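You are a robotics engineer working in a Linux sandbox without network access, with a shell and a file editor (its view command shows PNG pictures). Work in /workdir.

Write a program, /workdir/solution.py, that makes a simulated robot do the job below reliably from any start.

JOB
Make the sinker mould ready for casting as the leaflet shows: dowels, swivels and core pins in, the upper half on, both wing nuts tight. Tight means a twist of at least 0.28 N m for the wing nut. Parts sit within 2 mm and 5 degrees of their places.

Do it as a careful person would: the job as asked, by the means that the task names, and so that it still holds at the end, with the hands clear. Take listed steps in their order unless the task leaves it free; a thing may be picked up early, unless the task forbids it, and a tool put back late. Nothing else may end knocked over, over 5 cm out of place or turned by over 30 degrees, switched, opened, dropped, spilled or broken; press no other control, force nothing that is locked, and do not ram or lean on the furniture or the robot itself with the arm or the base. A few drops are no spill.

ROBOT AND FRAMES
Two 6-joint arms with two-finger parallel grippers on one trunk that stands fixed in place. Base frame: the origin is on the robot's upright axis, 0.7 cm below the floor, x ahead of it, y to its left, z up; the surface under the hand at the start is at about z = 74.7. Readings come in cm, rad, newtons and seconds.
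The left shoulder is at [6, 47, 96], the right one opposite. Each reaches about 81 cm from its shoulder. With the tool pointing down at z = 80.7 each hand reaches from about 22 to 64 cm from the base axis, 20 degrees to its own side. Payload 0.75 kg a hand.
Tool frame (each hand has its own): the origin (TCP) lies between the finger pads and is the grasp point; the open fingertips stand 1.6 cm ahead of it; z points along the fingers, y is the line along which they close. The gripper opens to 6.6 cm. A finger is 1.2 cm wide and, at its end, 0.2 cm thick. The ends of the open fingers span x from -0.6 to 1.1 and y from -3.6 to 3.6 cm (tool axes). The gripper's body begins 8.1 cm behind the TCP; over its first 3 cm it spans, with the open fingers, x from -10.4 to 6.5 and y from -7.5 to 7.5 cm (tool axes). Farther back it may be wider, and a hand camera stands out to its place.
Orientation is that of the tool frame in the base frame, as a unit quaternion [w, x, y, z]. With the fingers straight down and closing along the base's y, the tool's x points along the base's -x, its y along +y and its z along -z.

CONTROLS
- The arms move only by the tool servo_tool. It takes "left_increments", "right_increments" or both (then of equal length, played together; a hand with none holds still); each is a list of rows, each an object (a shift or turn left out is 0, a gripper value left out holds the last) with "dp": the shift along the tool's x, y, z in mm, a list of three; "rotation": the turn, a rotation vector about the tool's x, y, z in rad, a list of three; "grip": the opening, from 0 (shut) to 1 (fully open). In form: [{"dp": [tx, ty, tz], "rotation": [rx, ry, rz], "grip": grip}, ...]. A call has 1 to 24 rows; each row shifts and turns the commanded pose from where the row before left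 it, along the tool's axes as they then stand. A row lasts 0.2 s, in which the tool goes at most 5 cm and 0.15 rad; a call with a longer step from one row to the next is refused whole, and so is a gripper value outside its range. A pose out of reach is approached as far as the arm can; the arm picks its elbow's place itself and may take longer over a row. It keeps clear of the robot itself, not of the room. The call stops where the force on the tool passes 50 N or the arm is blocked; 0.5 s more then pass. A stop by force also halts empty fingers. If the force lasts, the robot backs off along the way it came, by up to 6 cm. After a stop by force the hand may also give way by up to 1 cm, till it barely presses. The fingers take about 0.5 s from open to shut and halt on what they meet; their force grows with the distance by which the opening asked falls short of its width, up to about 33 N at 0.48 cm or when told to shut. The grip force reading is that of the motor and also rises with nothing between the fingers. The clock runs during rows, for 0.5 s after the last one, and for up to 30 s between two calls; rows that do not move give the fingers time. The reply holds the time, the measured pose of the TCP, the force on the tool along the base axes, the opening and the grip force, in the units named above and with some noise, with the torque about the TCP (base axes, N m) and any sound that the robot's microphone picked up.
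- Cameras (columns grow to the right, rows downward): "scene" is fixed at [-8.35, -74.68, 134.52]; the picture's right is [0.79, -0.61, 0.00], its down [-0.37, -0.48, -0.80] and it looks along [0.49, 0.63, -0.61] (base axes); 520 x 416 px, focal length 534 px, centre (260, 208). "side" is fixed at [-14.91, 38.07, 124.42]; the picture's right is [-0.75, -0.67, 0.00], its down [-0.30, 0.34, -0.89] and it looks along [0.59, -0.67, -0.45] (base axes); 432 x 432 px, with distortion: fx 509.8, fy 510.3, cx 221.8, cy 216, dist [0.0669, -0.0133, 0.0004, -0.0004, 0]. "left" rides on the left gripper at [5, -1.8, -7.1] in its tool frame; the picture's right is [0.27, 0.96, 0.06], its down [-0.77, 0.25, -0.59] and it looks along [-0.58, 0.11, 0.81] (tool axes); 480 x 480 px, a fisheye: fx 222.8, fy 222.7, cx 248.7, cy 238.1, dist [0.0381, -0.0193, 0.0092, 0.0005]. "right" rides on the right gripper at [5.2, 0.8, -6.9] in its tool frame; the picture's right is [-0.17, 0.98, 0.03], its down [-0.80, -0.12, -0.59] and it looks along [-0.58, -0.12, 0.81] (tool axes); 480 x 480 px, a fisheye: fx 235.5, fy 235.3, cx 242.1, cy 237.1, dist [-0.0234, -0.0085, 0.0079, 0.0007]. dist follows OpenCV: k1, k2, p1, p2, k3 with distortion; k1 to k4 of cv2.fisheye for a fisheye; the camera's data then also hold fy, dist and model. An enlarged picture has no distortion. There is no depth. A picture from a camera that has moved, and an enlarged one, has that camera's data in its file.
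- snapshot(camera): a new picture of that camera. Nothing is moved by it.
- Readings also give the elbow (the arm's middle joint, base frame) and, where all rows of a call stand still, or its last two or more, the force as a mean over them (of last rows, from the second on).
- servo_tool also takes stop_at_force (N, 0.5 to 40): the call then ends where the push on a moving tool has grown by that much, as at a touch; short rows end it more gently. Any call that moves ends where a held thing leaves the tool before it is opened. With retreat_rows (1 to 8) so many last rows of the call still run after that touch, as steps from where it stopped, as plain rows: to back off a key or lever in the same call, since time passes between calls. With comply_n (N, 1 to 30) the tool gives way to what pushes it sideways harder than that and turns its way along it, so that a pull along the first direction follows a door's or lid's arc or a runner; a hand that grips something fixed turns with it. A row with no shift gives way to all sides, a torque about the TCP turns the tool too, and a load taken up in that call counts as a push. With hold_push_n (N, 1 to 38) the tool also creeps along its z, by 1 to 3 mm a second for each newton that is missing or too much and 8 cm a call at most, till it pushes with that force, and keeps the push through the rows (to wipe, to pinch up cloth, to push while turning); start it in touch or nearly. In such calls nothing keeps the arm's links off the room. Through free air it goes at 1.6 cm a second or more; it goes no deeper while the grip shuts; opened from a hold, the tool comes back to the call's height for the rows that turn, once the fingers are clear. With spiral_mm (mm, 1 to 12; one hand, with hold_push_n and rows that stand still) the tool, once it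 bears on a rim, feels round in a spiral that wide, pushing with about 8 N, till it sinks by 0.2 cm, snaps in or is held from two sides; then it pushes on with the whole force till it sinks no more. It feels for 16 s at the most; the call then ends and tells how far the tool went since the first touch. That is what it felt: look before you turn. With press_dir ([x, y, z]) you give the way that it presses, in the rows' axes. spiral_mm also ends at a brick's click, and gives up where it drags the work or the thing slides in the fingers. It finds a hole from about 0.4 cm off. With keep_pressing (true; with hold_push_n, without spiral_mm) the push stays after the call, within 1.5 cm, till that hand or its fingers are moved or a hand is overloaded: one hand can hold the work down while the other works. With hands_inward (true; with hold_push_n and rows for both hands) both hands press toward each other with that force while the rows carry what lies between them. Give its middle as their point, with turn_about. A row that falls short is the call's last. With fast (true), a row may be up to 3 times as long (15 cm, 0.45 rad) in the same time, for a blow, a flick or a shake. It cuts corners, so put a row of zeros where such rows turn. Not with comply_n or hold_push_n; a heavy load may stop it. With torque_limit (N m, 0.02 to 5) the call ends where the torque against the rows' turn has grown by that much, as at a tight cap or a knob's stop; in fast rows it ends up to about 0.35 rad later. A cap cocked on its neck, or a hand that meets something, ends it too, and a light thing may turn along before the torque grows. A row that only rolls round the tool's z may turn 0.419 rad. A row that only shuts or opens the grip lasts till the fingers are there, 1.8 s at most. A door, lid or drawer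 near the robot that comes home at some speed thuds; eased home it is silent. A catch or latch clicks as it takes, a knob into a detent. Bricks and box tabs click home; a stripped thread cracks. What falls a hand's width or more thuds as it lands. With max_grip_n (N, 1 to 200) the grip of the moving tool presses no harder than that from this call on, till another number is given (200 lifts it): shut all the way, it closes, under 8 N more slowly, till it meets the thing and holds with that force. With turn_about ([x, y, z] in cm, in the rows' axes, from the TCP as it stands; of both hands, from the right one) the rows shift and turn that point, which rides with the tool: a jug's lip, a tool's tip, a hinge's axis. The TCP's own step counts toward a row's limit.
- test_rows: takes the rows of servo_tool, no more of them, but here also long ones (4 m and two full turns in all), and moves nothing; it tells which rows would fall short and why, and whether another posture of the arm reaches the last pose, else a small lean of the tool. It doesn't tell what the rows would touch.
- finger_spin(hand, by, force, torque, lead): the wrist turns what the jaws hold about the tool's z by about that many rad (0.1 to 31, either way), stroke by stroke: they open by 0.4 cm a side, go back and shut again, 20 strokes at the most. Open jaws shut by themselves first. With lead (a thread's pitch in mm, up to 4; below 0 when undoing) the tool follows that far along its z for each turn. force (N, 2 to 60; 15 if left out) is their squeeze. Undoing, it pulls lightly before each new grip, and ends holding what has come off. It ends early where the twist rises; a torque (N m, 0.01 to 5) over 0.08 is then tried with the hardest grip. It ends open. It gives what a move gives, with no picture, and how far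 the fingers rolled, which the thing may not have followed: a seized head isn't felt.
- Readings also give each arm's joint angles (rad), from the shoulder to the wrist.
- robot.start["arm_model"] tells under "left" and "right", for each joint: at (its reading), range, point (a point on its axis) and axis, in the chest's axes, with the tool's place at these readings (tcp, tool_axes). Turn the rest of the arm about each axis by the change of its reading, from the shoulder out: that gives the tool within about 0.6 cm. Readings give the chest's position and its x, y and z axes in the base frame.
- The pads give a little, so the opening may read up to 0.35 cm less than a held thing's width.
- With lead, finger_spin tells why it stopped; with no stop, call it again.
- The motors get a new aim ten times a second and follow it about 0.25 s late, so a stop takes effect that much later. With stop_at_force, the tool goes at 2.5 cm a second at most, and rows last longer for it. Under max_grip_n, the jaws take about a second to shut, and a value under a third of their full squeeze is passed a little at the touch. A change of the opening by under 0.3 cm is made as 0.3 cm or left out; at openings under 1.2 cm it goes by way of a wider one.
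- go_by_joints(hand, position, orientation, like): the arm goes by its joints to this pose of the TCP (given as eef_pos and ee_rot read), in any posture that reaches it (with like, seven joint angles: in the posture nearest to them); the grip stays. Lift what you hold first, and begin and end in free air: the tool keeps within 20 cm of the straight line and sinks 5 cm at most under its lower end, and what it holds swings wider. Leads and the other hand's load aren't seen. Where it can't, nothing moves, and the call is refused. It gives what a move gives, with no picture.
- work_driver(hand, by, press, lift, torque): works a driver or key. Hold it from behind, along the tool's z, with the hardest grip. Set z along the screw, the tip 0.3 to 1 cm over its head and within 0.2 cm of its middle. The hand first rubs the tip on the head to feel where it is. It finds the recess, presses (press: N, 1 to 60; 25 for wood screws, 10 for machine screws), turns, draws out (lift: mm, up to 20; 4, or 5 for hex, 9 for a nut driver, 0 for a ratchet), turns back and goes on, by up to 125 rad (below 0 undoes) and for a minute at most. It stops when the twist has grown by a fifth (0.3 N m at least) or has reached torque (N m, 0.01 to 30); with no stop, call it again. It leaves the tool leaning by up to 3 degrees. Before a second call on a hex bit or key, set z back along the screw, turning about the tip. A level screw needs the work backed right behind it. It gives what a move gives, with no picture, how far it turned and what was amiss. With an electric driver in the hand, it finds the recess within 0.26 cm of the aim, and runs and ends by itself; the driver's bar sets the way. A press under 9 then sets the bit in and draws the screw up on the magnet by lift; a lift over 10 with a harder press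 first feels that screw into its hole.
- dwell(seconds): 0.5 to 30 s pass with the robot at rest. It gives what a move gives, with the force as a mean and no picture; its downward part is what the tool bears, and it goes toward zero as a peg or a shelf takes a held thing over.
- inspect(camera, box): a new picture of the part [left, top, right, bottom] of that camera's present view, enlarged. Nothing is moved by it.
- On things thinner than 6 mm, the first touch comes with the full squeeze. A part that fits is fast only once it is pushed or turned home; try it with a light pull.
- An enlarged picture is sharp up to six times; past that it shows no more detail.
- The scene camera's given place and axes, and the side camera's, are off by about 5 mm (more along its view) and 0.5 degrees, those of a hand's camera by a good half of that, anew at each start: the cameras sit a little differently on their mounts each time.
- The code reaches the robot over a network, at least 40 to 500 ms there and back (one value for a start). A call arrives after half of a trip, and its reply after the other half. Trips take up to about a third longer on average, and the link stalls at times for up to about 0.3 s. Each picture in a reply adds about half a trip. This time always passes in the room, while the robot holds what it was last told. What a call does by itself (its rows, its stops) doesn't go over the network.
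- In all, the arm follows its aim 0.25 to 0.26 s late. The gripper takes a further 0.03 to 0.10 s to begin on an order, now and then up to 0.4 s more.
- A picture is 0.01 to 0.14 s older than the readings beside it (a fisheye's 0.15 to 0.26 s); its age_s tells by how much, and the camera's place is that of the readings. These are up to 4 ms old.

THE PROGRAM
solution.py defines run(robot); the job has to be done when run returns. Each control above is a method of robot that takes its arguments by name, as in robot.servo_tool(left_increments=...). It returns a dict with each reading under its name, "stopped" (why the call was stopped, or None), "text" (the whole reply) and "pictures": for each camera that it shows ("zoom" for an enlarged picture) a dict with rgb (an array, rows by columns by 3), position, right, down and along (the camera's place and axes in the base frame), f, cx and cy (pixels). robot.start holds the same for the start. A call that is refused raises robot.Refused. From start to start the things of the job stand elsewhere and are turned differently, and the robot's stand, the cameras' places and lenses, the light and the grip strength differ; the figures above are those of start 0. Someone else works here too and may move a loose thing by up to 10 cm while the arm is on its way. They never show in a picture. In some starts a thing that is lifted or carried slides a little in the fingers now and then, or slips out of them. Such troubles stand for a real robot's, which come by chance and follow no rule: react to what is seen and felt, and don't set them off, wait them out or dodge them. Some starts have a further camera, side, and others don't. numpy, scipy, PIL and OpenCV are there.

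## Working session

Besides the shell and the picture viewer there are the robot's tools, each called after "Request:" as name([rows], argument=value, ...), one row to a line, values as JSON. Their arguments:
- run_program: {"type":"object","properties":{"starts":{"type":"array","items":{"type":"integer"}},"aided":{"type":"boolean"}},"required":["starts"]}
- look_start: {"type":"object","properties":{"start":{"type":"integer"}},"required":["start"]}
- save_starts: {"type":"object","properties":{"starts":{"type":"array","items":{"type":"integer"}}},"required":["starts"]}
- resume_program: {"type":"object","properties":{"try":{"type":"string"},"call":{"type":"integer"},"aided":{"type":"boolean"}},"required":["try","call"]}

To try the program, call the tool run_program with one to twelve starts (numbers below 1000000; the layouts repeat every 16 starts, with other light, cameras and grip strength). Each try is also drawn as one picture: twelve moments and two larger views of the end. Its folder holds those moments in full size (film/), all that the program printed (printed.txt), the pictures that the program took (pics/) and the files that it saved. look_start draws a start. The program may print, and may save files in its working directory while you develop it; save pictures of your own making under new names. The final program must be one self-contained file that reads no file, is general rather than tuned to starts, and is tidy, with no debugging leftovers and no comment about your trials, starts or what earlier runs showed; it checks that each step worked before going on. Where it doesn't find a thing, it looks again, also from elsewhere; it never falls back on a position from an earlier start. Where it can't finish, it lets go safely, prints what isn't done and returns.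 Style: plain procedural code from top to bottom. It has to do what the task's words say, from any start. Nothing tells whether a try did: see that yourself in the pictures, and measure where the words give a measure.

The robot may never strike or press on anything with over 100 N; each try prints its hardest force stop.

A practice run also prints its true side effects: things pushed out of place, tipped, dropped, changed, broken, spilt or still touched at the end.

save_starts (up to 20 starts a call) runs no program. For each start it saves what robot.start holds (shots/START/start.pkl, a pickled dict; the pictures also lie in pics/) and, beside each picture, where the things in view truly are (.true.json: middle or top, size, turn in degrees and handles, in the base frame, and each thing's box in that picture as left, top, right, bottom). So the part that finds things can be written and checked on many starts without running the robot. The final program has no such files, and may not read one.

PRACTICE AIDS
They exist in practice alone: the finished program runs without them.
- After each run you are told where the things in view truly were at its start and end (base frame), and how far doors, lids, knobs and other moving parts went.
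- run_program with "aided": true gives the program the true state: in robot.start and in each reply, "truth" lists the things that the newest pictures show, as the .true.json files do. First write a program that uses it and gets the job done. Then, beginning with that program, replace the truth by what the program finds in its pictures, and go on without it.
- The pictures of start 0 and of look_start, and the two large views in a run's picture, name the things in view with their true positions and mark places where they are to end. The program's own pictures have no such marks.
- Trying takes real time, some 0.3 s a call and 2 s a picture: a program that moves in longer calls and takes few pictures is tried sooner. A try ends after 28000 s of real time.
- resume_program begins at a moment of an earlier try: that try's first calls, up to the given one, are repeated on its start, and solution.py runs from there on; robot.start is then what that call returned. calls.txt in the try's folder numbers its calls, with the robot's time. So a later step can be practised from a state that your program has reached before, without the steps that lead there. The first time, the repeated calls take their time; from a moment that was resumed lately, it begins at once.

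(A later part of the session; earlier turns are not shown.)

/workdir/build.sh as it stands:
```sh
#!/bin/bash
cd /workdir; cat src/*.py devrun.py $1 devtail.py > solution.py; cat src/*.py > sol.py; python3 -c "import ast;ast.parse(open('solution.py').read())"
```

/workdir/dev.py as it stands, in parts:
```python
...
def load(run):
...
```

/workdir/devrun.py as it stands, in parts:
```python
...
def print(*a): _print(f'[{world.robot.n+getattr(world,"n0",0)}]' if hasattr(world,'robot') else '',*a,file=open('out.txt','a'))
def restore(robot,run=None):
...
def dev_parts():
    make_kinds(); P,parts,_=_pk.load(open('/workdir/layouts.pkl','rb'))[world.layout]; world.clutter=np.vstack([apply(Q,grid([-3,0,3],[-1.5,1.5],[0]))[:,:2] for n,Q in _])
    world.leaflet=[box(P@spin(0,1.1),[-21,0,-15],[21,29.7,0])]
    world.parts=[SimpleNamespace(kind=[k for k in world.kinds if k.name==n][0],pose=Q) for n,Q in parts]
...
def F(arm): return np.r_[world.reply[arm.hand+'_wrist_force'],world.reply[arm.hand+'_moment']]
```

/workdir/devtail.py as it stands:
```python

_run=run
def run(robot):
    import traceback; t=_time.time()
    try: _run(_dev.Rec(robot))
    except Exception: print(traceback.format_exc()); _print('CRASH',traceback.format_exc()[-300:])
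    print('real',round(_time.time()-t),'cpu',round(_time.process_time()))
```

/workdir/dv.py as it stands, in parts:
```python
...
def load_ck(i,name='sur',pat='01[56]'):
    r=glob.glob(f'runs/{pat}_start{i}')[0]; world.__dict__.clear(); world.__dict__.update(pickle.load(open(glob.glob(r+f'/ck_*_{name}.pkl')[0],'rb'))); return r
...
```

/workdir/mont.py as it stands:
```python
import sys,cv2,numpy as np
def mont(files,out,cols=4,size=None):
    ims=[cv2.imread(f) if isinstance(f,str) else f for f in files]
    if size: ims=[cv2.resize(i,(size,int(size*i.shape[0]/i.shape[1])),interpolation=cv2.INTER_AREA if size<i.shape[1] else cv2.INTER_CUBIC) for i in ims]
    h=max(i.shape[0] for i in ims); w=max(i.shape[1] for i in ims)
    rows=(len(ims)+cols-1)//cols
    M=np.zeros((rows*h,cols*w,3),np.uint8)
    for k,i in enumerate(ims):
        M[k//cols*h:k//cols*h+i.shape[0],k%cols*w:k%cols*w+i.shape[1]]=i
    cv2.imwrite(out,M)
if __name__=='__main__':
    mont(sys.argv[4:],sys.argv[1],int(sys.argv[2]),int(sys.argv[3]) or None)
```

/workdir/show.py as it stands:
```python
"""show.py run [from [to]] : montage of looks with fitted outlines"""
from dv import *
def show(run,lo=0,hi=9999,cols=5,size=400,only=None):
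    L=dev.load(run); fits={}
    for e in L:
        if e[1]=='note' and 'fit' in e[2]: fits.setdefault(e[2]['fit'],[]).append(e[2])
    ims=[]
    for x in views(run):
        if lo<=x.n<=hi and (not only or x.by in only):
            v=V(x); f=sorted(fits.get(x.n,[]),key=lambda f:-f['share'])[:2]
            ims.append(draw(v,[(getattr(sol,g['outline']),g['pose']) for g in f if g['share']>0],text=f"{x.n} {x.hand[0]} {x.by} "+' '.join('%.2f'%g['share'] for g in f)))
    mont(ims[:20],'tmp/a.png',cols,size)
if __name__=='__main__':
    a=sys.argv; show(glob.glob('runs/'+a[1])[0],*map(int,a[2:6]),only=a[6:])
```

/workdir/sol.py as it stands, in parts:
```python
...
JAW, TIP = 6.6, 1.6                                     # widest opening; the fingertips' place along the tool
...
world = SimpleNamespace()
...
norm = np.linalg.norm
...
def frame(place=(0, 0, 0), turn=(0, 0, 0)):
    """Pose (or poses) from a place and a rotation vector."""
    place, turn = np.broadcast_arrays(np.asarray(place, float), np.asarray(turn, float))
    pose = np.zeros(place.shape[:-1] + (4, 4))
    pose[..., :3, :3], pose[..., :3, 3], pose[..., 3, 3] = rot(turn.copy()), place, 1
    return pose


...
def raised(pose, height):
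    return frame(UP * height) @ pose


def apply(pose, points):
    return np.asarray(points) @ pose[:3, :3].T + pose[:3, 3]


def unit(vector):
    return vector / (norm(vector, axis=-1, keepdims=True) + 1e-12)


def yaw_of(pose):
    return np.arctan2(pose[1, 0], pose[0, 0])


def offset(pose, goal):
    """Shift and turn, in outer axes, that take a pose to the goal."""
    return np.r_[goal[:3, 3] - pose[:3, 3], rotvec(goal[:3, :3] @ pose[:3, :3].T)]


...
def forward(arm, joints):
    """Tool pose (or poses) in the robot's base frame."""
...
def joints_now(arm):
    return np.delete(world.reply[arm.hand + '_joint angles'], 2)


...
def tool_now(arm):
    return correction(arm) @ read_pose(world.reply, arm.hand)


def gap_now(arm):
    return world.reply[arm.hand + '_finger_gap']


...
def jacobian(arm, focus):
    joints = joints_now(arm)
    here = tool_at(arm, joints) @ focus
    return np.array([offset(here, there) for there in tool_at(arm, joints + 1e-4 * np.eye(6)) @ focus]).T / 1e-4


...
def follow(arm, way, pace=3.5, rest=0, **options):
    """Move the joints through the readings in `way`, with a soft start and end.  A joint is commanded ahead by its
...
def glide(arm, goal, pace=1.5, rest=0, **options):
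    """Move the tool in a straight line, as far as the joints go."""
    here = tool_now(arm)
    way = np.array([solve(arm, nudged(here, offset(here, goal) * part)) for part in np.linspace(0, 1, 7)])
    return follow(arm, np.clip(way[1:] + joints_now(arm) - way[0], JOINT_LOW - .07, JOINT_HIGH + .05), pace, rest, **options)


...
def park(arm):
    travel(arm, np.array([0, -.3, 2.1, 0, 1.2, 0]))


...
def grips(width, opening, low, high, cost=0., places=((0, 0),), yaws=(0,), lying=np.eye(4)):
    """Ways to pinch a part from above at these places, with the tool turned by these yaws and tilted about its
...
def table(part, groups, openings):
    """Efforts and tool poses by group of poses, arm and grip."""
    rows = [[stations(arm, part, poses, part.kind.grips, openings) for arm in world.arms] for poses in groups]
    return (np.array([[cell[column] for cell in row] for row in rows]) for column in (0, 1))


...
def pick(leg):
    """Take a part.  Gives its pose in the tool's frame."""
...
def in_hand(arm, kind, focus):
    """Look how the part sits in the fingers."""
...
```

```bash
cd /workdir && grep -v settle runs/020_start0/out.txt | cut -c1-170
```

```text
[81] restored /workdir/runs/015_start0/ck_81_sur.pkl 0.01
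[81] PLAN dowel right 0.16 True 0.7326033557547913 18.0
[83]  seen dowel [ 0.001 -0.085  0.026 -0.002  0.002 -0.   ] 0.59
[85]  seen dowel [-0.043 -0.026  0.076  0.004  0.008 -0.   ] 0.73
[91]  gripped 0.59 0.73 [-0.062  0.01  -0.067] [-0.008  0.152  0.045  0.015  0.011 -0.004]
[93]  held [-0.005  0.008  0.004  0.005 -0.001 -0.   ] 0.67 0.59 -1.7
[95]  held [ 0.009 -0.015 -0.005  0.005  0.004  0.002] 0.67 0.59 0.5
[96]  mould [-0.012 -0.062 -0.044  0.    -0.002  0.001] 0.99
[105]    press 10 [-0.013 -0.061 -0.05 ] -0.356 [4.4, 4.4, 13.7]
[107]    press 13 [-0.024 -0.03   0.48 ] -0.375 [0.2, -0.4, 19.6]
[110] push 10.0 [ 0.777  0.913  0.95  -0.005  1.115 -0.009] 0.8
[114] [-0.169  0.003  0.051  0.004  0.006 -0.004] [-3.1  -3.4   0.4   0.08 -0.01  0.  ]
[115]    press 15 [-0.093 -0.271  0.016] 2.259 [-1.5, 0.2, 19.9]
[117]    press 28 [-0.275 -0.279  0.088] 2.148 [-0.3, 0.3, 28.5]
[119]    press 35 [ 0.382 -0.078 -0.247] 1.701 [2.9, 1.8, 33.8]
[121]    press 37 [ 0.388 -0.062  0.059] 1.559 [-1.7, -1.1, 36.6]
[123]    press 37 [ 0.394 -0.053  0.19 ] 1.55 [-4.7, -4.7, 37.7]
[125] PLAN dowel right 0.0 True 0.7326033557547913 0.0
[127]  seen dowel [ 0.005 -0.103  0.025  0.001  0.001  0.   ] 0.73
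[129]  seen dowel [ 0.016 -0.029  0.059 -0.005  0.001 -0.   ] 0.64
[134]  gripped 0.59 0.73 [-0.015 -0.045 -0.062] [ 0.102  0.093  0.052  0.007 -0.006  0.005]
[136]  held [ 0.04   0.001 -0.013 -0.019  0.021  0.007] 1.0 0.59 -2.0
[138]  held [ 0.001 -0.007  0.002  0.007  0.001  0.002] 1.0 0.59 0.0
[139]  mould [ 0.05  -0.017  0.005  0.002  0.001 -0.   ] 0.97
[144]    press 10 [ 0.027 -0.084 -0.172] -0.421 [0.9, 0.3, 14.0]
[146]    press 13 [-0.004 -0.064  0.148] -0.651 [-4.2, -3.1, 20.4]
[149] push 6.000000000000001 [ 0.588  0.643  1.474 -0.005  0.932 -0.01 ] 0.8
[153] [ 0.018 -0.091  0.032 -0.001  0.005  0.001] [-2.1  -1.2   5.   -0.06  0.08  0.  ]
[154]    press 15 [ 0.025 -0.13   0.203] 2.17 [-0.5, -0.4, 19.4]
[156]    press 28 [ 0.009 -0.251  0.12 ] 2.09 [0.6, -1.2, 30.1]
[158]    press 35 [ 0.249 -0.204  0.019] 1.909 [3.4, 2.3, 32.0]
[160]    press 37 [ 0.238 -0.189  0.141] 1.85 [2.3, 1.0, 34.8]
[162]    press 37 [ 0.215 -0.17   0.05 ] 1.7 [2.5, 1.0, 33.5]
[164] PLAN swivel right 0.1 True 0.8171345121880363 18.0
[166]  seen swivel [ 0.255 -0.091 -0.083 -0.002 -0.     0.04 ] 0.94
[168]  seen swivel [ 0.001 -0.012 -0.071 -0.003  0.001 -0.001] 0.93
[174]  gripped 0.71 0.82 [-0.102 -0.01  -0.045] [ 0.101  0.168  0.084  0.     0.004 -0.   ]
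[176]  held [-0.028 -0.    -0.063  0.001 -0.002 -0.001] 0.92 0.71 -2.5
[178]  held [ 0.016  0.002 -0.02   0.001 -0.001  0.001] 0.9 0.71 0.5
[179]  mould [ 0.064 -0.02  -0.037  0.002 -0.    -0.001] 0.93
[183] down [-0.267  0.173  0.449  0.005  0.008  0.004] [-1.8  -2.9   9.4  -0.06  0.13 -0.01]
[191]  seen swivel [-0.007  0.054  0.062  0.003  0.     0.017] 0.44
[191] PLAN swivel right 0.0 True 0.8171345121880363 0.0
[193]  seen swivel [ 0.142 -0.105 -0.091 -0.003 -0.002  0.02 ] 0.97
[195]  seen swivel [ 0.015  0.025  0.011 -0.     0.001 -0.   ] 0.98
[199]  gripped 0.71 0.82 [ 0.02   0.068 -0.023] [ 0.091  0.041  0.002  0.007 -0.001  0.004]
[201]  held [-0.058  0.006 -0.05   0.005  0.002  0.001] 0.98 0.71 -2.4
[203]  held [ 0.007 -0.008 -0.007 -0.001  0.003  0.   ] 0.97 0.71 -0.3
[204]  mould [ 0.07  -0.042  0.007 -0.002  0.    -0.001] 0.95
[207] down [-0.23   0.124  0.397  0.006  0.009 -0.003] [-2.8  -2.1  11.2  -0.07  0.22  0.03]
[213]  seen swivel [-0.05   0.043 -0.034 -0.005 -0.001  0.001] 0.82
[213] PLAN swivel right 0.03 True 0.8171345121880363 6.0
[216]  seen swivel [-0.056 -0.094 -0.067  0.003 -0.     0.014] 0.97
[218]  seen swivel [ 0.017 -0.002 -0.019  0.005 -0.    -0.   ] 0.97
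[222]  gripped 0.71 0.82 [-0.007  0.071 -0.059] [ 0.107  0.074  0.059 -0.001  0.    -0.006]
[224]  held [-0.007 -0.03  -0.086  0.015 -0.001 -0.004] 0.96 0.71 -2.7
[226]  held [ 0.007  0.009  0.023 -0.012  0.006 -0.001] 0.98 0.71 0.2
[227]  mould [ 0.039  0.007 -0.041  0.     0.001 -0.   ] 0.92
[230] down [-0.266  0.226  0.452  0.01   0.01  -0.003] [-2.9  -2.4   8.2  -0.06  0.09  0.  ]
[238]  seen swivel [-0.065  0.072 -0.013  0.003  0.    -0.002] 0.82
[238] PLAN core pin right 0.0 True 1.3149291000727021 0.0
[241]  seen core pin [ 0.06  -0.199 -0.086  0.     0.    -0.116] 0.86
[243]  seen core pin [-0.029  0.079 -0.003  0.005 -0.001 -0.   ] 0.9
[251]  gripped 1.18 1.31 [ 0.014 -0.072  0.022] [ 0.032 -0.02  -0.022 -0.001  0.002 -0.003]
[253]  held [ 0.04   0.006 -0.024  0.    -0.024  0.   ] 1.0 1.18 -1.8
[255]  held [-0.022 -0.012 -0.033 -0.004  0.003 -0.001] 1.0 1.18 -0.8
[256]  mould [ 0.053 -0.039 -0.015  0.002  0.001 -0.001] 0.93
[261] down [ 0.05  -0.006  0.365 -0.001  0.003  0.   ] [-2.1  -1.6   0.2   0.03 -0.05  0.01]
[268]  seen core pin [-0.031 -0.019  0.064 -0.002 -0.    -0.001] 0.71
[268] PLAN core pin right 0.0 True 1.3149291000727021 7.0
[270]  seen core pin [ 0.006  0.021 -0.07   0.     0.001  0.003] 0.7
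[272]  seen core pin [0.017 0.014 0.019 0.    0.    0.002] 0.7
[277]  gripped 1.21 1.31 [-0.036 -0.019 -0.011] [-0.024  0.023  0.011 -0.002 -0.008  0.002]
[279]  held [ 0.023 -0.002 -0.02  -0.    -0.015 -0.003] 0.84 1.21 -3.3
[281]  held [ 0.026 -0.01  -0.044 -0.008  0.014  0.   ] 0.75 1.21 0.3
[282]  mould [ 0.041 -0.005 -0.007 -0.001 -0.    -0.   ] 0.93
[285] down [-0.09  -0.007  0.101  0.001 -0.003 -0.001] [ 0.2  -0.5   1.6  -0.08  0.07 -0.02]
[289]  seen core pin [-0.042  0.002 -0.007 -0.001  0.     0.004] 0.85
[289] PLAN upper half right 1.33 True 5.259716400290809 24.0
[292]  seen upper half [ 0.067 -0.081 -0.148  0.004  0.002 -0.001] 0.96
[294]  seen upper half [ 0.061  0.004  0.031 -0.     0.     0.001] 0.93
[301]  gripped 5.24 5.26 [ 0.016 -0.103  0.055] [-0.016  0.028  0.146 -0.007 -0.004 -0.   ]
[305]  held [ 0.149  0.018  0.184 -0.002 -0.041 -0.004] 0.94 5.24 -8.8
[306] STOP stopped in row 6 (right hand): the arm was blocked; the commanded pose is now the measured one []
[307]  held [-0.11   0.032 -0.097 -0.016 -0.066  0.   ] 0.95 5.24 -0.9
[308]  mould [ 0.017 -0.049 -0.05   0.    -0.     0.005] 0.48
[309] STOP stopped in row 12 (right hand): the arm was blocked; the commanded pose is now the measured one []
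[310]  held [-0.077 -0.002  0.008 -0.043 -0.015  0.016] 0.3 6.01 -1.3000000000000003
[311] STOP stopped in row 6 (right hand): the arm was blocked; the commanded pose is now the measured one []
[318] down 2.54 [0.004 0.151 2.576 0.008 0.    0.003] [-0.7  -0.5   1.3  -0.07  0.07 -0.01]
[319] down 2.04 [ 0.014 -0.145  1.986 -0.004  0.001 -0.001] [-0.4   0.4   0.2  -0.01 -0.04  0.  ]
[320] down 1.5 [ 0.001 -0.016  1.405 -0.004 -0.005  0.   ] [-3.6  -3.3   0.7  -0.02  0.08  0.  ]
[321] down 1 [ 0.11  -0.048  0.715 -0.003 -0.003  0.001] [ 3.8   3.2  -0.6  -0.03  0.09  0.03]
[322] down 0.5 [-0.152  0.17   0.768  0.005  0.006  0.001] [-4.   -4.3   0.6  -0.03  0.01 -0.05]
[323] down 0 [ 0.13  -0.047 -0.004  0.001 -0.003 -0.005] [ 0.4   0.7   1.6  -0.09  0.03  0.  ]
[324] down -0.3 [-0.044  0.072 -0.292  0.004  0.005  0.001] [ 0.2  -0.3   0.6  -0.07  0.04  0.02]
[325]  held [-0.064 -0.006  0.002 -0.021 -0.014 -0.006] 0.28 0.0 1.5
[329]  seen upper half [0. 0. 0. 0. 0. 0.] 0.0
[329] real 207 cpu 7
```

View /workdir/runs/020_start0/film.png

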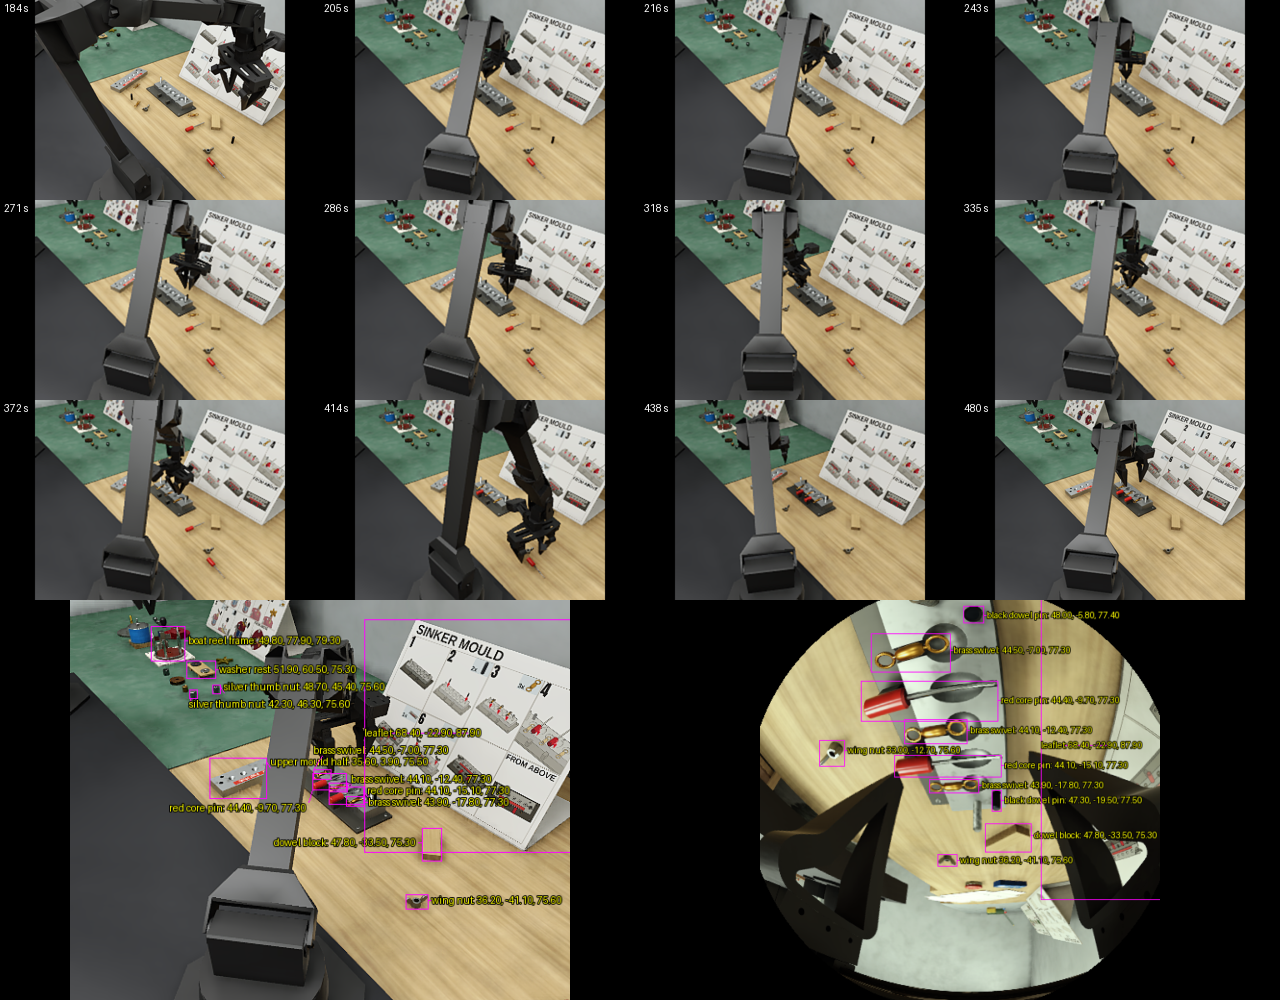

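```bash
cd /workdir && python3 show.py 020_start0 290 330 4 400; python3 - <<'E'
import dev,numpy as np
np.set_printoptions(precision=3,suppress=True,linewidth=200)
L=dev.load('runs/020_start0')
for e in L:
    if e[1]=='servo_tool' and 299<=e[0]+81<=312:
        r=e[3]; print(e[0]+81,len(e[2]['right_increments']),r['right_eef_pos'],np.delete(r['right_joint angles'],2),r['right_wrist_force'],r['right_moment'],r['right_finger_gap'],r['right_gripper_force'],r['stopped'])
        if e[0]+81 in(306,309): print(r['text'])
E
```

```text
299 1 [39.04, 7.66, 76.46] [ 1.124  1.131  0.731 -0.365  1.035  0.962] [2.2, 4.7, 1.4] [0.04, 0.1, -0.03] 6.6 0.0 None
300 1 [39.12, 7.73, 76.73] [ 1.124  1.131  0.723 -0.365  1.042  0.96 ] [-0.5, -0.1, -1.2] [0.06, -0.06, 0.06] 6.6 0.1 None
301 1 [39.11, 7.84, 76.93] [ 1.122  1.131  0.716 -0.36   1.047  0.956] [2.2, 4.0, 0.4] [-0.12, 0.03, -0.02] 5.24 33.2 None
302 5 [38.52, 7.06, 77.42] [ 1.124  1.127  0.696 -0.335  1.124  0.923] [5.1, 9.3, -9.3] [0.09, -0.05, 0.06] 5.24 32.8 None
303 5 [38.55, 7.3, 77.86] [ 1.126  1.126  0.682 -0.335  1.133  0.92 ] [4.1, 8.6, -8.2] [-0.01, 0.01, -0.01] 5.24 33.6 None
304 5 [38.33, 6.92, 77.14] [ 1.126  1.126  0.707 -0.337  1.122  0.923] [4.7, 8.6, -8.8] [0.05, 0.0, 0.01] 5.24 32.8 None
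306 23 [39.91, 3.55, 76.86] [ 1.077  1.122  0.712 -0.318  1.22   1.169] [-1.8, -3.2, -0.9] [-0.03, 0.03, -0.05] 5.24 32.6 stopped in row 6 (right hand): the arm was blocked; the commanded pose is now the measured one
time_s: 455.4
left_eef_pos: [34.49, 47.28, 100.04]
left_ee_rot: [0.076, -0.002, 0.997, -0.004]
left_wrist_force: [0.0, -0.6, -0.8]
left_moment: [-0.04, -0.01, -0.01]
left_finger_gap: 6.6
left_gripper_force: 0.1
left_joint angles: [-0.017, -0.321, 0.0, 2.112, 0.012, 1.201, -0.017]
left_elbow: [2.21, 46.9, 126.3]
right_eef_pos: [39.91, 3.55, 76.86]
right_ee_rot: [0.155, -0.001, 0.988, -0.026]
right_wrist_force: [-1.8, -3.2, -0.9]
right_moment: [-0.03, 0.03, -0.05]
right_finger_gap: 5.24
right_gripper_force: 32.6
right_joint angles: [1.077, 1.122, 0.0, 0.712, -0.318, 1.22, 1.169]
right_elbow: [20.01, -20.9, 103.6]
right joints allow a turn about the tool's z of: [1.745, -4.189]
chest position: [0.01, -0.01, 96.01]
chest axes: [[1.0, 0.0, 0.0], [0.0, 1.0, 0.0], [0.0, 0.0, 1.0]]
stops so far: 1
stopped in row 6 (right hand): the arm was blocked; the commanded pose is now the measured one
309 18 [37.26, 0.87, 80.04] [ 1.086  1.028  0.782 -0.274  1.388  1.611] [-3.3, -0.8, -2.2] [0.0, 0.0, 0.22] 6.01 14.1 stopped in row 12 (right hand): the arm was blocked; the commanded pose is now the measured one
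time_s: 458.4
left_eef_pos: [34.5, 47.26, 100.04]
left_ee_rot: [0.076, -0.002, 0.997, -0.004]
left_wrist_force: [-0.1, 1.2, -0.6]
left_moment: [-0.03, -0.07, -0.01]
left_finger_gap: 6.6
left_gripper_force: 0.0
left_joint angles: [-0.017, -0.321, 0.0, 2.112, 0.012, 1.201, -0.017]
left_elbow: [2.21, 46.9, 126.3]
right_eef_pos: [37.26, 0.87, 80.04]
right_ee_rot: [0.125, 0.23, 0.964, -0.057]
right_wrist_force: [-3.3, -0.8, -2.2]
right_moment: [0.0, 0.0, 0.22]
right_finger_gap: 6.01
right_gripper_force: 14.1
right_joint angles: [1.086, 1.028, 0.0, 0.782, -0.274, 1.388, 1.611]
right_elbow: [19.4, -21.59, 106.42]
right joints allow a turn about the tool's z of: [1.396, -4.538]
chest position: [0.02, -0.01, 96.01]
chest axes: [[1.0, -0.0002, 0.0], [0.0002, 1.0, -0.0001], [0.0, 0.0001, 1.0]]
stops so far: 2
stopped in row 12 (right hand): the arm was blocked; the commanded pose is now the measured one
311 10 [35.45, 1.31, 80.81] [ 1.112  0.991  0.827 -0.258  1.386  1.637] [1.1, 0.9, 0.6] [0.06, -0.01, -0.01] 5.15 0.0 stopped in row 6 (right hand): the arm was blocked; the commanded pose is now the measured one
312 10 [41.45, -9.52, 81.66] [ 0.904  0.932  0.932 -0.236  1.538  2.222] [2.7, 4.8, -1.9] [0.08, -0.06, 0.03] 0.0 24.7 NoneTraceback (most recent call last):
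  File "/workdir/show.py", line 14, in <module>
    a=sys.argv; show(glob.glob('runs/'+a[1])[0],*map(int,a[2:6]),only=a[6:])
                ~~~~^^^^^^^^^^^^^^^^^^^^^^^^^^^^^^^^^^^^^^^^^^^^^^^^^^^^^^^^
  File "/workdir/show.py", line 12, in show
    mont(ims[:20],'tmp/a.png',cols,size)
    ~~~~^^^^^^^^^^^^^^^^^^^^^^^^^^^^^^^^
  File "/workdir/mont.py", line 5, in mont
    h=max(i.shape[0] for i in ims); w=max(i.shape[1] for i in ims)
ValueError: max() iterable argument is empty
```

View /workdir/tmp/a.png

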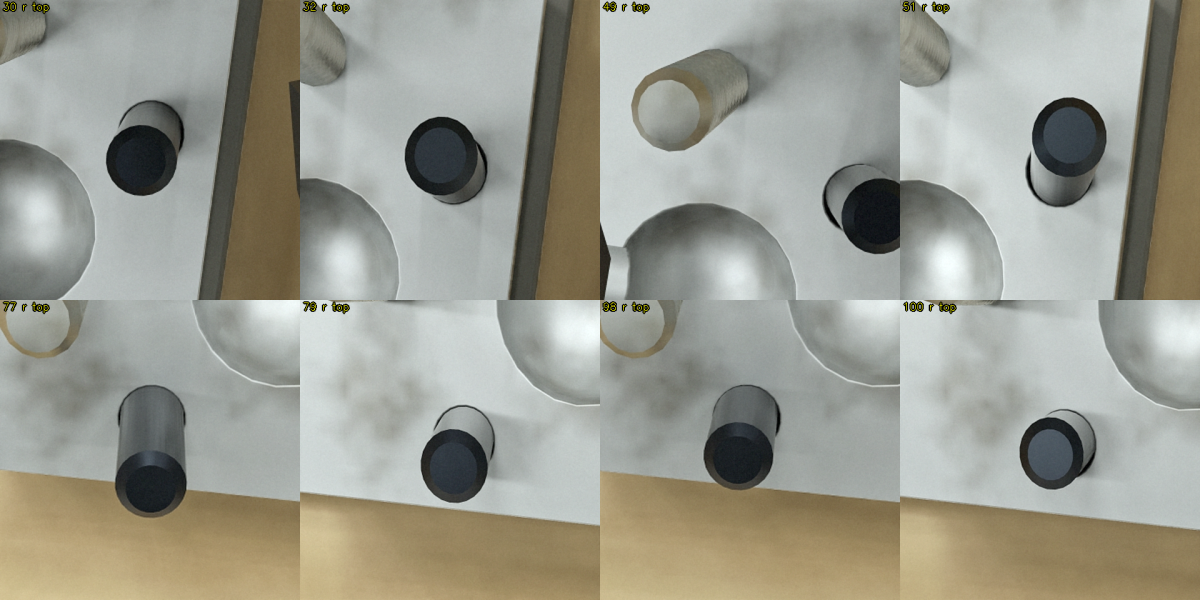

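```bash
cd /workdir && cat > tq.py <<'E'
from dv import *
def tq(run,lo,hi,n0=None):
    run=glob.glob('runs/'+run)[0]; L=dev.load(run)
    first=open(run+'/out.txt').readline(); n0=int(first[1:first.index(']')]); ck=first.split()[2]
    world.__dict__.update(pickle.load(open(ck,'rb')))
    for e in L:
        if e[1] in('servo_tool','dwell','finger_spin') and lo<=e[0]+n0<=hi and 'text' in e[3]:
            h='left' if 'left_increments' in e[2] or e[2].get('hand')=='left' else 'right'; arm=[a for a in world.arms if a.hand==h][0]; r=world.reply=e[3]
            q=joints_now(arm); T=forward(arm,q); J=np.array([offset(T,t) for t in forward(arm,q+1e-4*np.eye(6))]).T/1e-4; J[:3]/=100
            tau=J.T@np.r_[r[h+'_wrist_force'],r[h+'_moment']]
            rows=e[2].get(h+'_increments',[]); d=T[:3,:3]@np.sum([x['dp'] for x in rows] or [[0,0,0]],0)/10
            print(e[0]+n0,len(rows),'t',r['time_s'],'dz %.2f r %.1f z %.2f'%(d[2],norm((T[:3,3]-arm.shoulder)[:2]),T[2,3]),q,'tau',tau.round(2),r[h+'_wrist_force'],r[h+'_finger_gap'],(r['stopped'] or '')[:50])
if __name__=='__main__': tq(sys.argv[1],int(sys.argv[2]),int(sys.argv[3]))
E
python3 tq.py 020_start0 286 329; sed -i 's/        if lo<=x.n<=hi and/        if lo<=x.n+n0<=hi and/; s/f"{x.n} {x.hand/f"{x.n+n0} {x.hand/; s/    ims=\[\]/    ims=[]; first=open(run+"\/out.txt").readline(); n0=int(first[1:first.index("]")]) if "restored" in first else 0/' show.py; python3 show.py 020_start0 290 330 4 400
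```

```text
286 1 t 430.2 dz 0.00 r 47.7 z 78.28 [ 0.777  0.723  1.429 -0.103  1.077 -2.271] tau [ 0.55 -0.12 -0.38  0.2  -0.21  0.01] [0.1, 1.7, -0.1] 1.89 
287 5 t 431.8 dz 4.94 r 48.0 z 81.65 [ 0.784  0.672  1.396 -0.094  1.161 -2.272] tau [-0.25  0.84  0.14 -0.01 -0.3   0.03] [1.0, 0.3, -2.2] 1.89 
288 1 t 432.7 dz 0.00 r 48.0 z 81.65 [ 0.784  0.672  1.396 -0.096  1.162 -2.274] tau [-0.09  0.87  0.28  0.03 -0.2   0.  ] [0.5, 0.2, -2.1] 6.6 
290 24 t 438.5 dz 7.10 r 62.4 z 85.16 [ 1.061  0.929  0.826 -0.304  1.138  0.305] tau [-0.17  0.08  0.98  0.12  0.97  0.03] [-2.7, -4.4, 0.8] 6.6 
291 7 t 440.5 dz -2.79 r 64.2 z 81.95 [ 1.124  1.058  0.693 -0.354  1.133  0.922] tau [-0.12  0.7   0.97  0.14  0.76  0.04] [-1.7, -3.0, -0.2] 6.6 
293 5 t 442.3 dz -3.27 r 64.0 z 78.65 [ 1.122  1.096  0.728 -0.36   1.068  0.942] tau [-0.19 -0.02 -0.07 -0.08 -0.01  0.01] [0.5, 0.4, 0.0] 6.6 
295 1 t 443.2 dz -0.00 r 64.0 z 78.65 [ 1.122  1.096  0.728 -0.36   1.068  0.942] tau [ 0.17 -0.36 -0.22 -0.03 -0.02 -0.01] [-0.1, 0.4, 0.6] 6.6 
296 3 t 444.4 dz -1.48 r 64.1 z 77.07 [ 1.122  1.134  0.705 -0.36   1.054  0.956] tau [-0.84  0.43  0.95 -0.1   0.89  0.01] [-1.1, -4.3, 0.7] 6.6 
297 1 t 445.1 dz 0.33 r 63.9 z 76.37 [ 1.122  1.133  0.73  -0.36   1.033  0.96 ] tau [-0.37 -2.19 -1.93 -0.27 -0.95  0.04] [2.9, 3.7, 2.0] 6.57 
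298 1 t 445.9 dz 0.75 r 64.1 z 76.92 [ 1.122  1.133  0.712 -0.358  1.045  0.953] tau [-0.01  1.27  0.93  0.12  0.32 -0.  ] [-0.9, -1.6, -1.6] 6.6 
299 1 t 446.7 dz -0.60 r 63.9 z 76.49 [ 1.124  1.131  0.731 -0.365  1.035  0.962] tau [ 0.32 -1.9  -1.86 -0.05 -1.05  0.05] [2.2, 4.7, 1.4] 6.6 
300 1 t 447.4 dz 0.68 r 64.0 z 76.73 [ 1.124  1.131  0.723 -0.365  1.042  0.96 ] tau [ 0.3   0.74  0.41  0.1   0.   -0.04] [-0.5, -0.1, -1.2] 6.6 
301 1 t 448.9 dz 0.00 r 64.0 z 76.92 [ 1.122  1.131  0.716 -0.36   1.047  0.956] tau [ 0.1  -1.   -1.22 -0.16 -0.76 -0.03] [2.2, 4.0, 0.4] 5.24 
302 5 t 450.5 dz 5.00 r 63.1 z 77.40 [ 1.124  1.127  0.696 -0.335  1.124  0.923] tau [ 0.32  3.77  0.22  0.26 -1.85 -0.03] [5.1, 9.3, -9.3] 5.24 
303 5 t 452.0 dz 0.09 r 63.3 z 77.90 [ 1.126  1.126  0.682 -0.335  1.133  0.92 ] tau [ 0.56  3.46  0.31  0.35 -1.55  0.01] [4.1, 8.6, -8.2] 5.24 
304 5 t 453.6 dz -0.39 r 62.9 z 77.12 [ 1.126  1.126  0.707 -0.337  1.122  0.923] tau [ 0.25  3.61  0.27  0.28 -1.66  0.01] [4.7, 8.6, -8.8] 5.24 
306 23 t 455.4 dz 4.76 r 60.9 z 76.87 [ 1.077  1.122  0.712 -0.318  1.22   1.169] tau [-0.22  1.29  1.3   0.14  0.79  0.04] [-1.8, -3.2, -0.9] 5.24 stopped in row 6 (right hand): the arm was blocked
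309 18 t 458.4 dz 6.19 r 57.2 z 80.07 [ 1.086  1.028  0.782 -0.274  1.388  1.611] tau [ 1.55  1.61  1.21  0.57  0.34 -0.21] [-3.3, -0.8, -2.2] 6.01 stopped in row 12 (right hand): the arm was blocke
311 10 t 460.4 dz 2.33 r 56.6 z 80.82 [ 1.112  0.991  0.827 -0.258  1.386  1.637] tau [-0.28 -0.59 -0.57 -0.14 -0.3   0.02] [1.1, 0.9, 0.6] 5.15 stopped in row 6 (right hand): the arm was blocked
312 10 t 462.9 dz 2.92 r 51.6 z 81.68 [ 0.904  0.932  0.932 -0.236  1.538  2.222] tau [ 0.72  0.1  -1.14  0.17 -1.25 -0.01] [2.7, 4.8, -1.9] 0.0 
313 4 t 464.3 dz -0.24 r 52.3 z 82.82 [ 0.806  0.955  0.84  -0.183  1.604  2.33 ] tau [-0.2   0.79  1.4  -0.01  0.95 -0.02] [-3.8, -4.1, -0.3] 0.0 
314 2 t 465.3 dz -0.09 r 52.6 z 82.87 [ 0.778  0.977  0.794 -0.162  1.634  2.368] tau [ 0.11  0.68  1.18  0.1   0.85 -0.01] [-3.7, -3.0, -0.2] 0.0 
315 1 t 466.1 dz -0.05 r 52.7 z 82.81 [ 0.771  0.986  0.778 -0.157  1.642  2.379] tau [0.14 0.29 1.1  0.11 1.02 0.  ] [-4.2, -3.3, 0.7] 0.0 
316 1 t 466.8 dz 0.47 r 52.7 z 82.81 [ 0.768  0.986  0.778 -0.157  1.642  2.389] tau [-0.11  0.55  0.65 -0.    0.39 -0.01] [-1.4, -1.5, -0.5] 0.0 
317 1 t 467.6 dz 0.01 r 52.7 z 82.84 [ 0.768  0.986  0.777 -0.159  1.642  2.389] tau [0.01 0.7  0.92 0.08 0.56 0.01] [-2.6, -2.2, -0.6] 0.0 
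318 4 t 469.0 dz -1.44 r 52.8 z 82.05 [ 0.766  0.997  0.782 -0.162  1.623  2.388] tau [ 0.03 -0.47 -0.   -0.01  0.33 -0.01] [-0.7, -0.5, 1.3] 0.0 
319 3 t 470.3 dz -0.64 r 52.6 z 81.51 [ 0.766  1.004  0.787 -0.154  1.618  2.391] tau [ 0.3  -0.13 -0.07  0.07 -0.01  0.01] [-0.4, 0.4, 0.2] 0.0 
320 3 t 471.5 dz -0.28 r 52.7 z 80.91 [ 0.766  1.023  0.771 -0.155  1.62   2.391] tau [-0.09  0.44  1.16  0.08  1.05 -0.02] [-3.6, -3.3, 0.7] 0.0 
321 3 t 472.6 dz 0.24 r 52.6 z 80.17 [ 0.766  1.023  0.796 -0.157  1.593  2.391] tau [ 0.01 -0.38 -1.08 -0.05 -0.91 -0.05] [3.8, 3.2, -0.6] 0.0 
322 2 t 473.6 dz -0.81 r 52.9 z 80.29 [ 0.766  1.026  0.784 -0.157  1.59   2.393] tau [-0.41  0.63  1.42 -0.04  1.2   0.05] [-4.0, -4.3, 0.6] 0.0 
323 4 t 475.0 dz -1.12 r 52.6 z 79.53 [ 0.766  1.028  0.808 -0.157  1.574  2.403] tau [ 0.14 -0.88 -0.5  -0.05  0.02 -0.  ] [0.4, 0.7, 1.6] 0.0 
324 3 t 476.3 dz 0.07 r 52.8 z 79.27 [ 0.766  1.033  0.805 -0.157  1.562  2.398] tau [-0.17 -0.23 -0.05 -0.11  0.12 -0.03] [0.2, -0.3, 0.6] 0.0 
326 1 t 477.4 dz 0.00 r 52.8 z 79.27 [ 0.766  1.033  0.805 -0.155  1.562  2.398] tau [-0.28  0.16  0.52 -0.1   0.46  0.01] [-1.4, -1.9, 0.4] 1.49 
327 5 t 479.0 dz 4.91 r 52.9 z 82.41 [ 0.766  1.012  0.742 -0.157  1.66   2.384] tau [-0.08  0.7   0.13  0.02 -0.33  0.01] [0.7, 0.4, -1.7] 1.49 
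328 1 t 480.1 dz 0.00 r 52.9 z 82.57 [ 0.766  1.009  0.742 -0.157  1.66   2.384] tau [ 0.11  0.01 -0.67  0.01 -0.74  0.  ] [2.8, 2.7, -0.9] 6.6 
```

View /workdir/tmp/a.png

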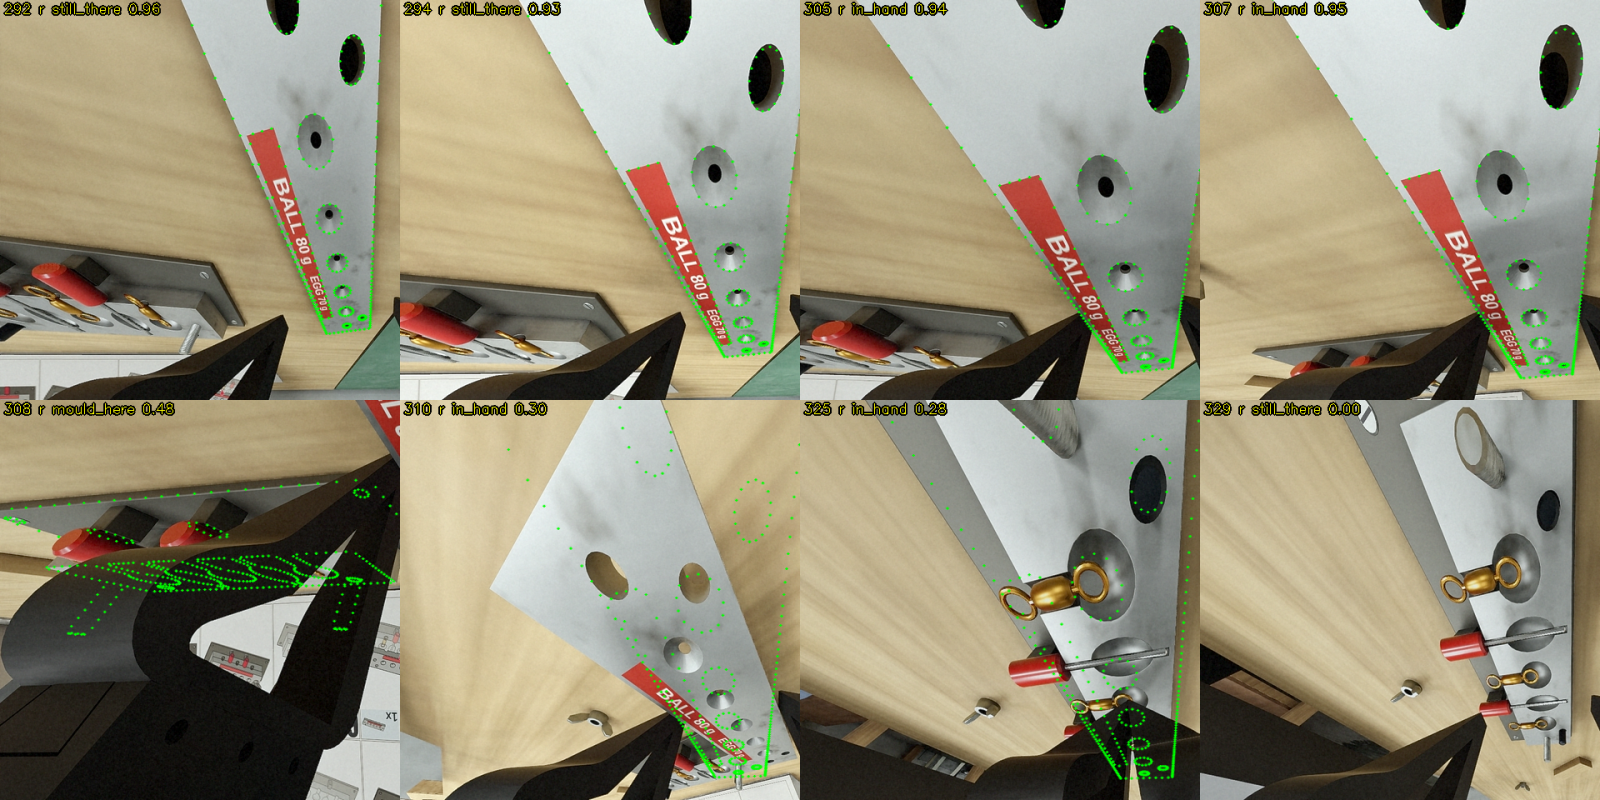

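```bash
cd /workdir && ls runs/020_start0/ck_*; python3 - <<'E'
from dv import *
LY=pickle.load(open('layouts.pkl','rb'))
for i in range(16):
    load_ck(i); P,parts,_=LY[i]; lid=[Q for n,Q in parts if n=='upper half'][0]
    sh=[apply(a.base,a.shoulder) for a in world.arms]
    print(i,round(world.size,3),'lid',lid[:2,3].round(0),round(np.degrees(yaw_of(lid))),'r',[round(norm((lid[:3,3]-s)[:2])) for s in sh],'mould r',[round(norm(s[:2])) for s in sh],'az',[round(np.degrees(np.arctan2(-s[1],-s[0]))) for s in sh],'h',sh[0][2].round(1))
E
cat > x5.py <<'E'
def tau(arm):
    J=jacobian(arm,np.eye(4)); J[:3]/=100; R=arm.base[:3,:3]; f=F(arm); return J.T@np.r_[R@f[:3],R@f[3:]]
def rep(arm,t):
    T=tool_now(arm); print(t,'r %.1f z %.2f'%(norm((T[:3,3]-apply(arm.base,arm.shoulder))[:2]),T[2,3]),joints_now(arm),'aim-q',(arm.aim-joints_now(arm))*1000,'tau',tau(arm).round(2),F(arm)[:3],gap_now(arm))
def run(robot):
    restore(robot); dev_parts()
    world.parts=[p for p in world.parts if p.kind in (world.lid,world.nut)]
    p=[p for p in world.parts if p.kind is world.lid][0]
    arm,other=world.arms; park(other); world.arms=[arm]
    (c,),(st,)=table(p,[[p.pose]],p.kind.openings); g=(c[0]+p.kind.costs).argmin(); k=p.kind
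    l=SimpleNamespace(part=p,arm=arm,hold=k.grips[g],width=k.widths[g],opening=JAW,start=st[0,g])
    focus=in_hand(arm,k,pick(l)); rep(arm,'lifted')
    for i in range(3): glide(arm,raised(tool_now(arm),3),rest=3); rep(arm,'up')
    q=joints_now(arm); q[0]=0; follow(arm,np.linspace(joints_now(arm),q,8)); rep(arm,'swung')
    T=tool_now(arm); d=unit((T[:3,3]-apply(arm.base,arm.shoulder))*[1,1,0]); T[2,3]=12
    for s in (-12,-6,0,3,6,9,12,15):
        G=frame(d*s)@T
        glide(arm,raised(G,1),rest=3); glide(arm,G,rest=3); rep(arm,'out')
        glide(arm,raised(G,2),rest=3); rep(arm,'  up')
        glide(arm,raised(G,4),rest=3); rep(arm,'  up')
E
sed -i 's/if p.kind in (world.lid,world.nut)/if p.kind is world.lid or p.kind is world.nut/' x5.py; ./build.sh x5.py
```

```text
runs/020_start0/ck_164_dow.pkl
runs/020_start0/ck_238_swi.pkl
runs/020_start0/ck_289_cor.pkl
runs/020_start0/ck_329_upp.pkl
0 0.939 lid [-20.  -8.] 110 r [51, 64] mould r [72, 53] az [37, 134] h 18.8
1 0.98 lid [-23.   3.] 41 r [44, 87] mould r [55, 66] az [43, 144] h 18.9
2 1.064 lid [-25.   0.] -54 r [47, 85] mould r [63, 65] az [39, 134] h 18.7
3 0.983 lid [-26.  -8.] 111 r [50, 89] mould r [68, 70] az [55, 141] h 20.0
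4 1.011 lid [-20.  -8.] 89 r [50, 70] mould r [71, 60] az [36, 127] h 18.7
5 0.951 lid [-19.  -5.] 92 r [46, 77] mould r [62, 65] az [40, 135] h 18.8
6 1.033 lid [-19. -12.] 93 r [54, 70] mould r [75, 60] az [53, 141] h 19.9
7 1.058 lid [-26.  -8.] -161 r [60, 66] mould r [82, 49] az [46, 134] h 19.9
8 0.958 lid [-23.   3.] 85 r [56, 87] mould r [66, 67] az [50, 139] h 20.2
9 0.968 lid [-26.  -8.] 17 r [23, 83] mould r [49, 67] az [28, 135] h 20.2
10 0.925 lid [-22.  -5.] 173 r [48, 84] mould r [63, 66] az [53, 147] h 20.5
11 1.047 lid [-21.   3.] -131 r [34, 90] mould r [46, 71] az [37, 142] h 19.2
12 0.991 lid [-22.  -7.] 87 r [52, 80] mould r [70, 65] az [53, 142] h 20.3
13 0.961 lid [ -6. -16.] 136 r [45, 55] mould r [56, 60] az [27, 135] h 19.5
14 1.078 lid [-25.   4.] -9 r [54, 87] mould r [65, 65] az [43, 136] h 20.1
15 1.021 lid [-22.   1.] 64 r [49, 85] mould r [57, 65] az [52, 153] h 18.7
```

Request:
resume_program(try="020_start0", call=289)

```text
start 0: the program ran to its end; ended at 535 s after 48 calls; force stops 0; side effects: mould top is still touched; picture: runs/021_start0/film.png
truly, at the start (base frame, cm): upper mould half middle [39.0, 8.0, 75.5], turned 17.0 degrees; black dowel pin middle [32.4, -3.9, 76.1], turned -64.0 degrees; black dowel pin middle [45.1, -43.2, 76.1], turned -10.0 degrees; brass swivel middle [32.4, -8.0, 75.1], turned 121.0 degrees; brass swivel middle [39.0, 2.5, 75.1], turned -68.0 degrees; brass swivel middle [44.6, -25.8, 75.1], turned 66.0 degrees; red core pin middle [40.9, -30.7, 75.3], turned -97.0 degrees; red core pin middle [33.3, -47.1, 75.3], turned 170.0 degrees; wing nut middle [33.0, -12.7, 75.6], turned 6.0 degrees; wing nut middle [36.2, -41.1, 75.6], turned 156.0 degrees; dowel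 block middle [47.8, -33.5, 75.3], turned -137.0 degrees; red hook tin middle [36.9, -66.7, 75.5], turned -58.0 degrees; leaflet middle [68.4, -22.9, 87.9], turned -88.0 degrees
truly, at the end (base frame, cm): upper mould half middle [58.9, 47.2, 83.6], turned 65.0 degrees; black dowel pin middle [48.0, -5.8, 77.4], turned -77.0 degrees; black dowel pin middle [47.3, -19.5, 77.5], turned 12.0 degrees; brass swivel middle [44.1, -12.4, 77.3], turned 87.0 degrees; brass swivel middle [44.5, -7.0, 77.3], turned -91.0 degrees; brass swivel middle [43.9, -17.8, 77.3], turned 87.0 degrees; red core pin middle [44.4, -9.7, 77.3], turned -93.0 degrees; red core pin middle [44.1, -15.1, 77.3], turned -93.0 degrees; wing nut middle [33.0, -12.7, 75.6], turned 6.0 degrees; wing nut middle [36.2, -41.1, 75.6], turned 156.0 degrees; silver thumb nut middle [48.7, 45.4, 75.6], turned -74.0 degrees; washer rest middle [51.9, 60.5, 75.3], turned -93.0 degrees; silver thumb nut middle [42.3, 46.3, 75.6], turned -74.0 degrees; dowel block middle [47.8, -33.5, 75.3], turned -137.0 degrees; red hook tin middle [36.9, -66.7, 75.5], turned -58.0 degrees; boat reel frame middle [49.8, 77.9, 79.3], turned -93.0 degrees
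```

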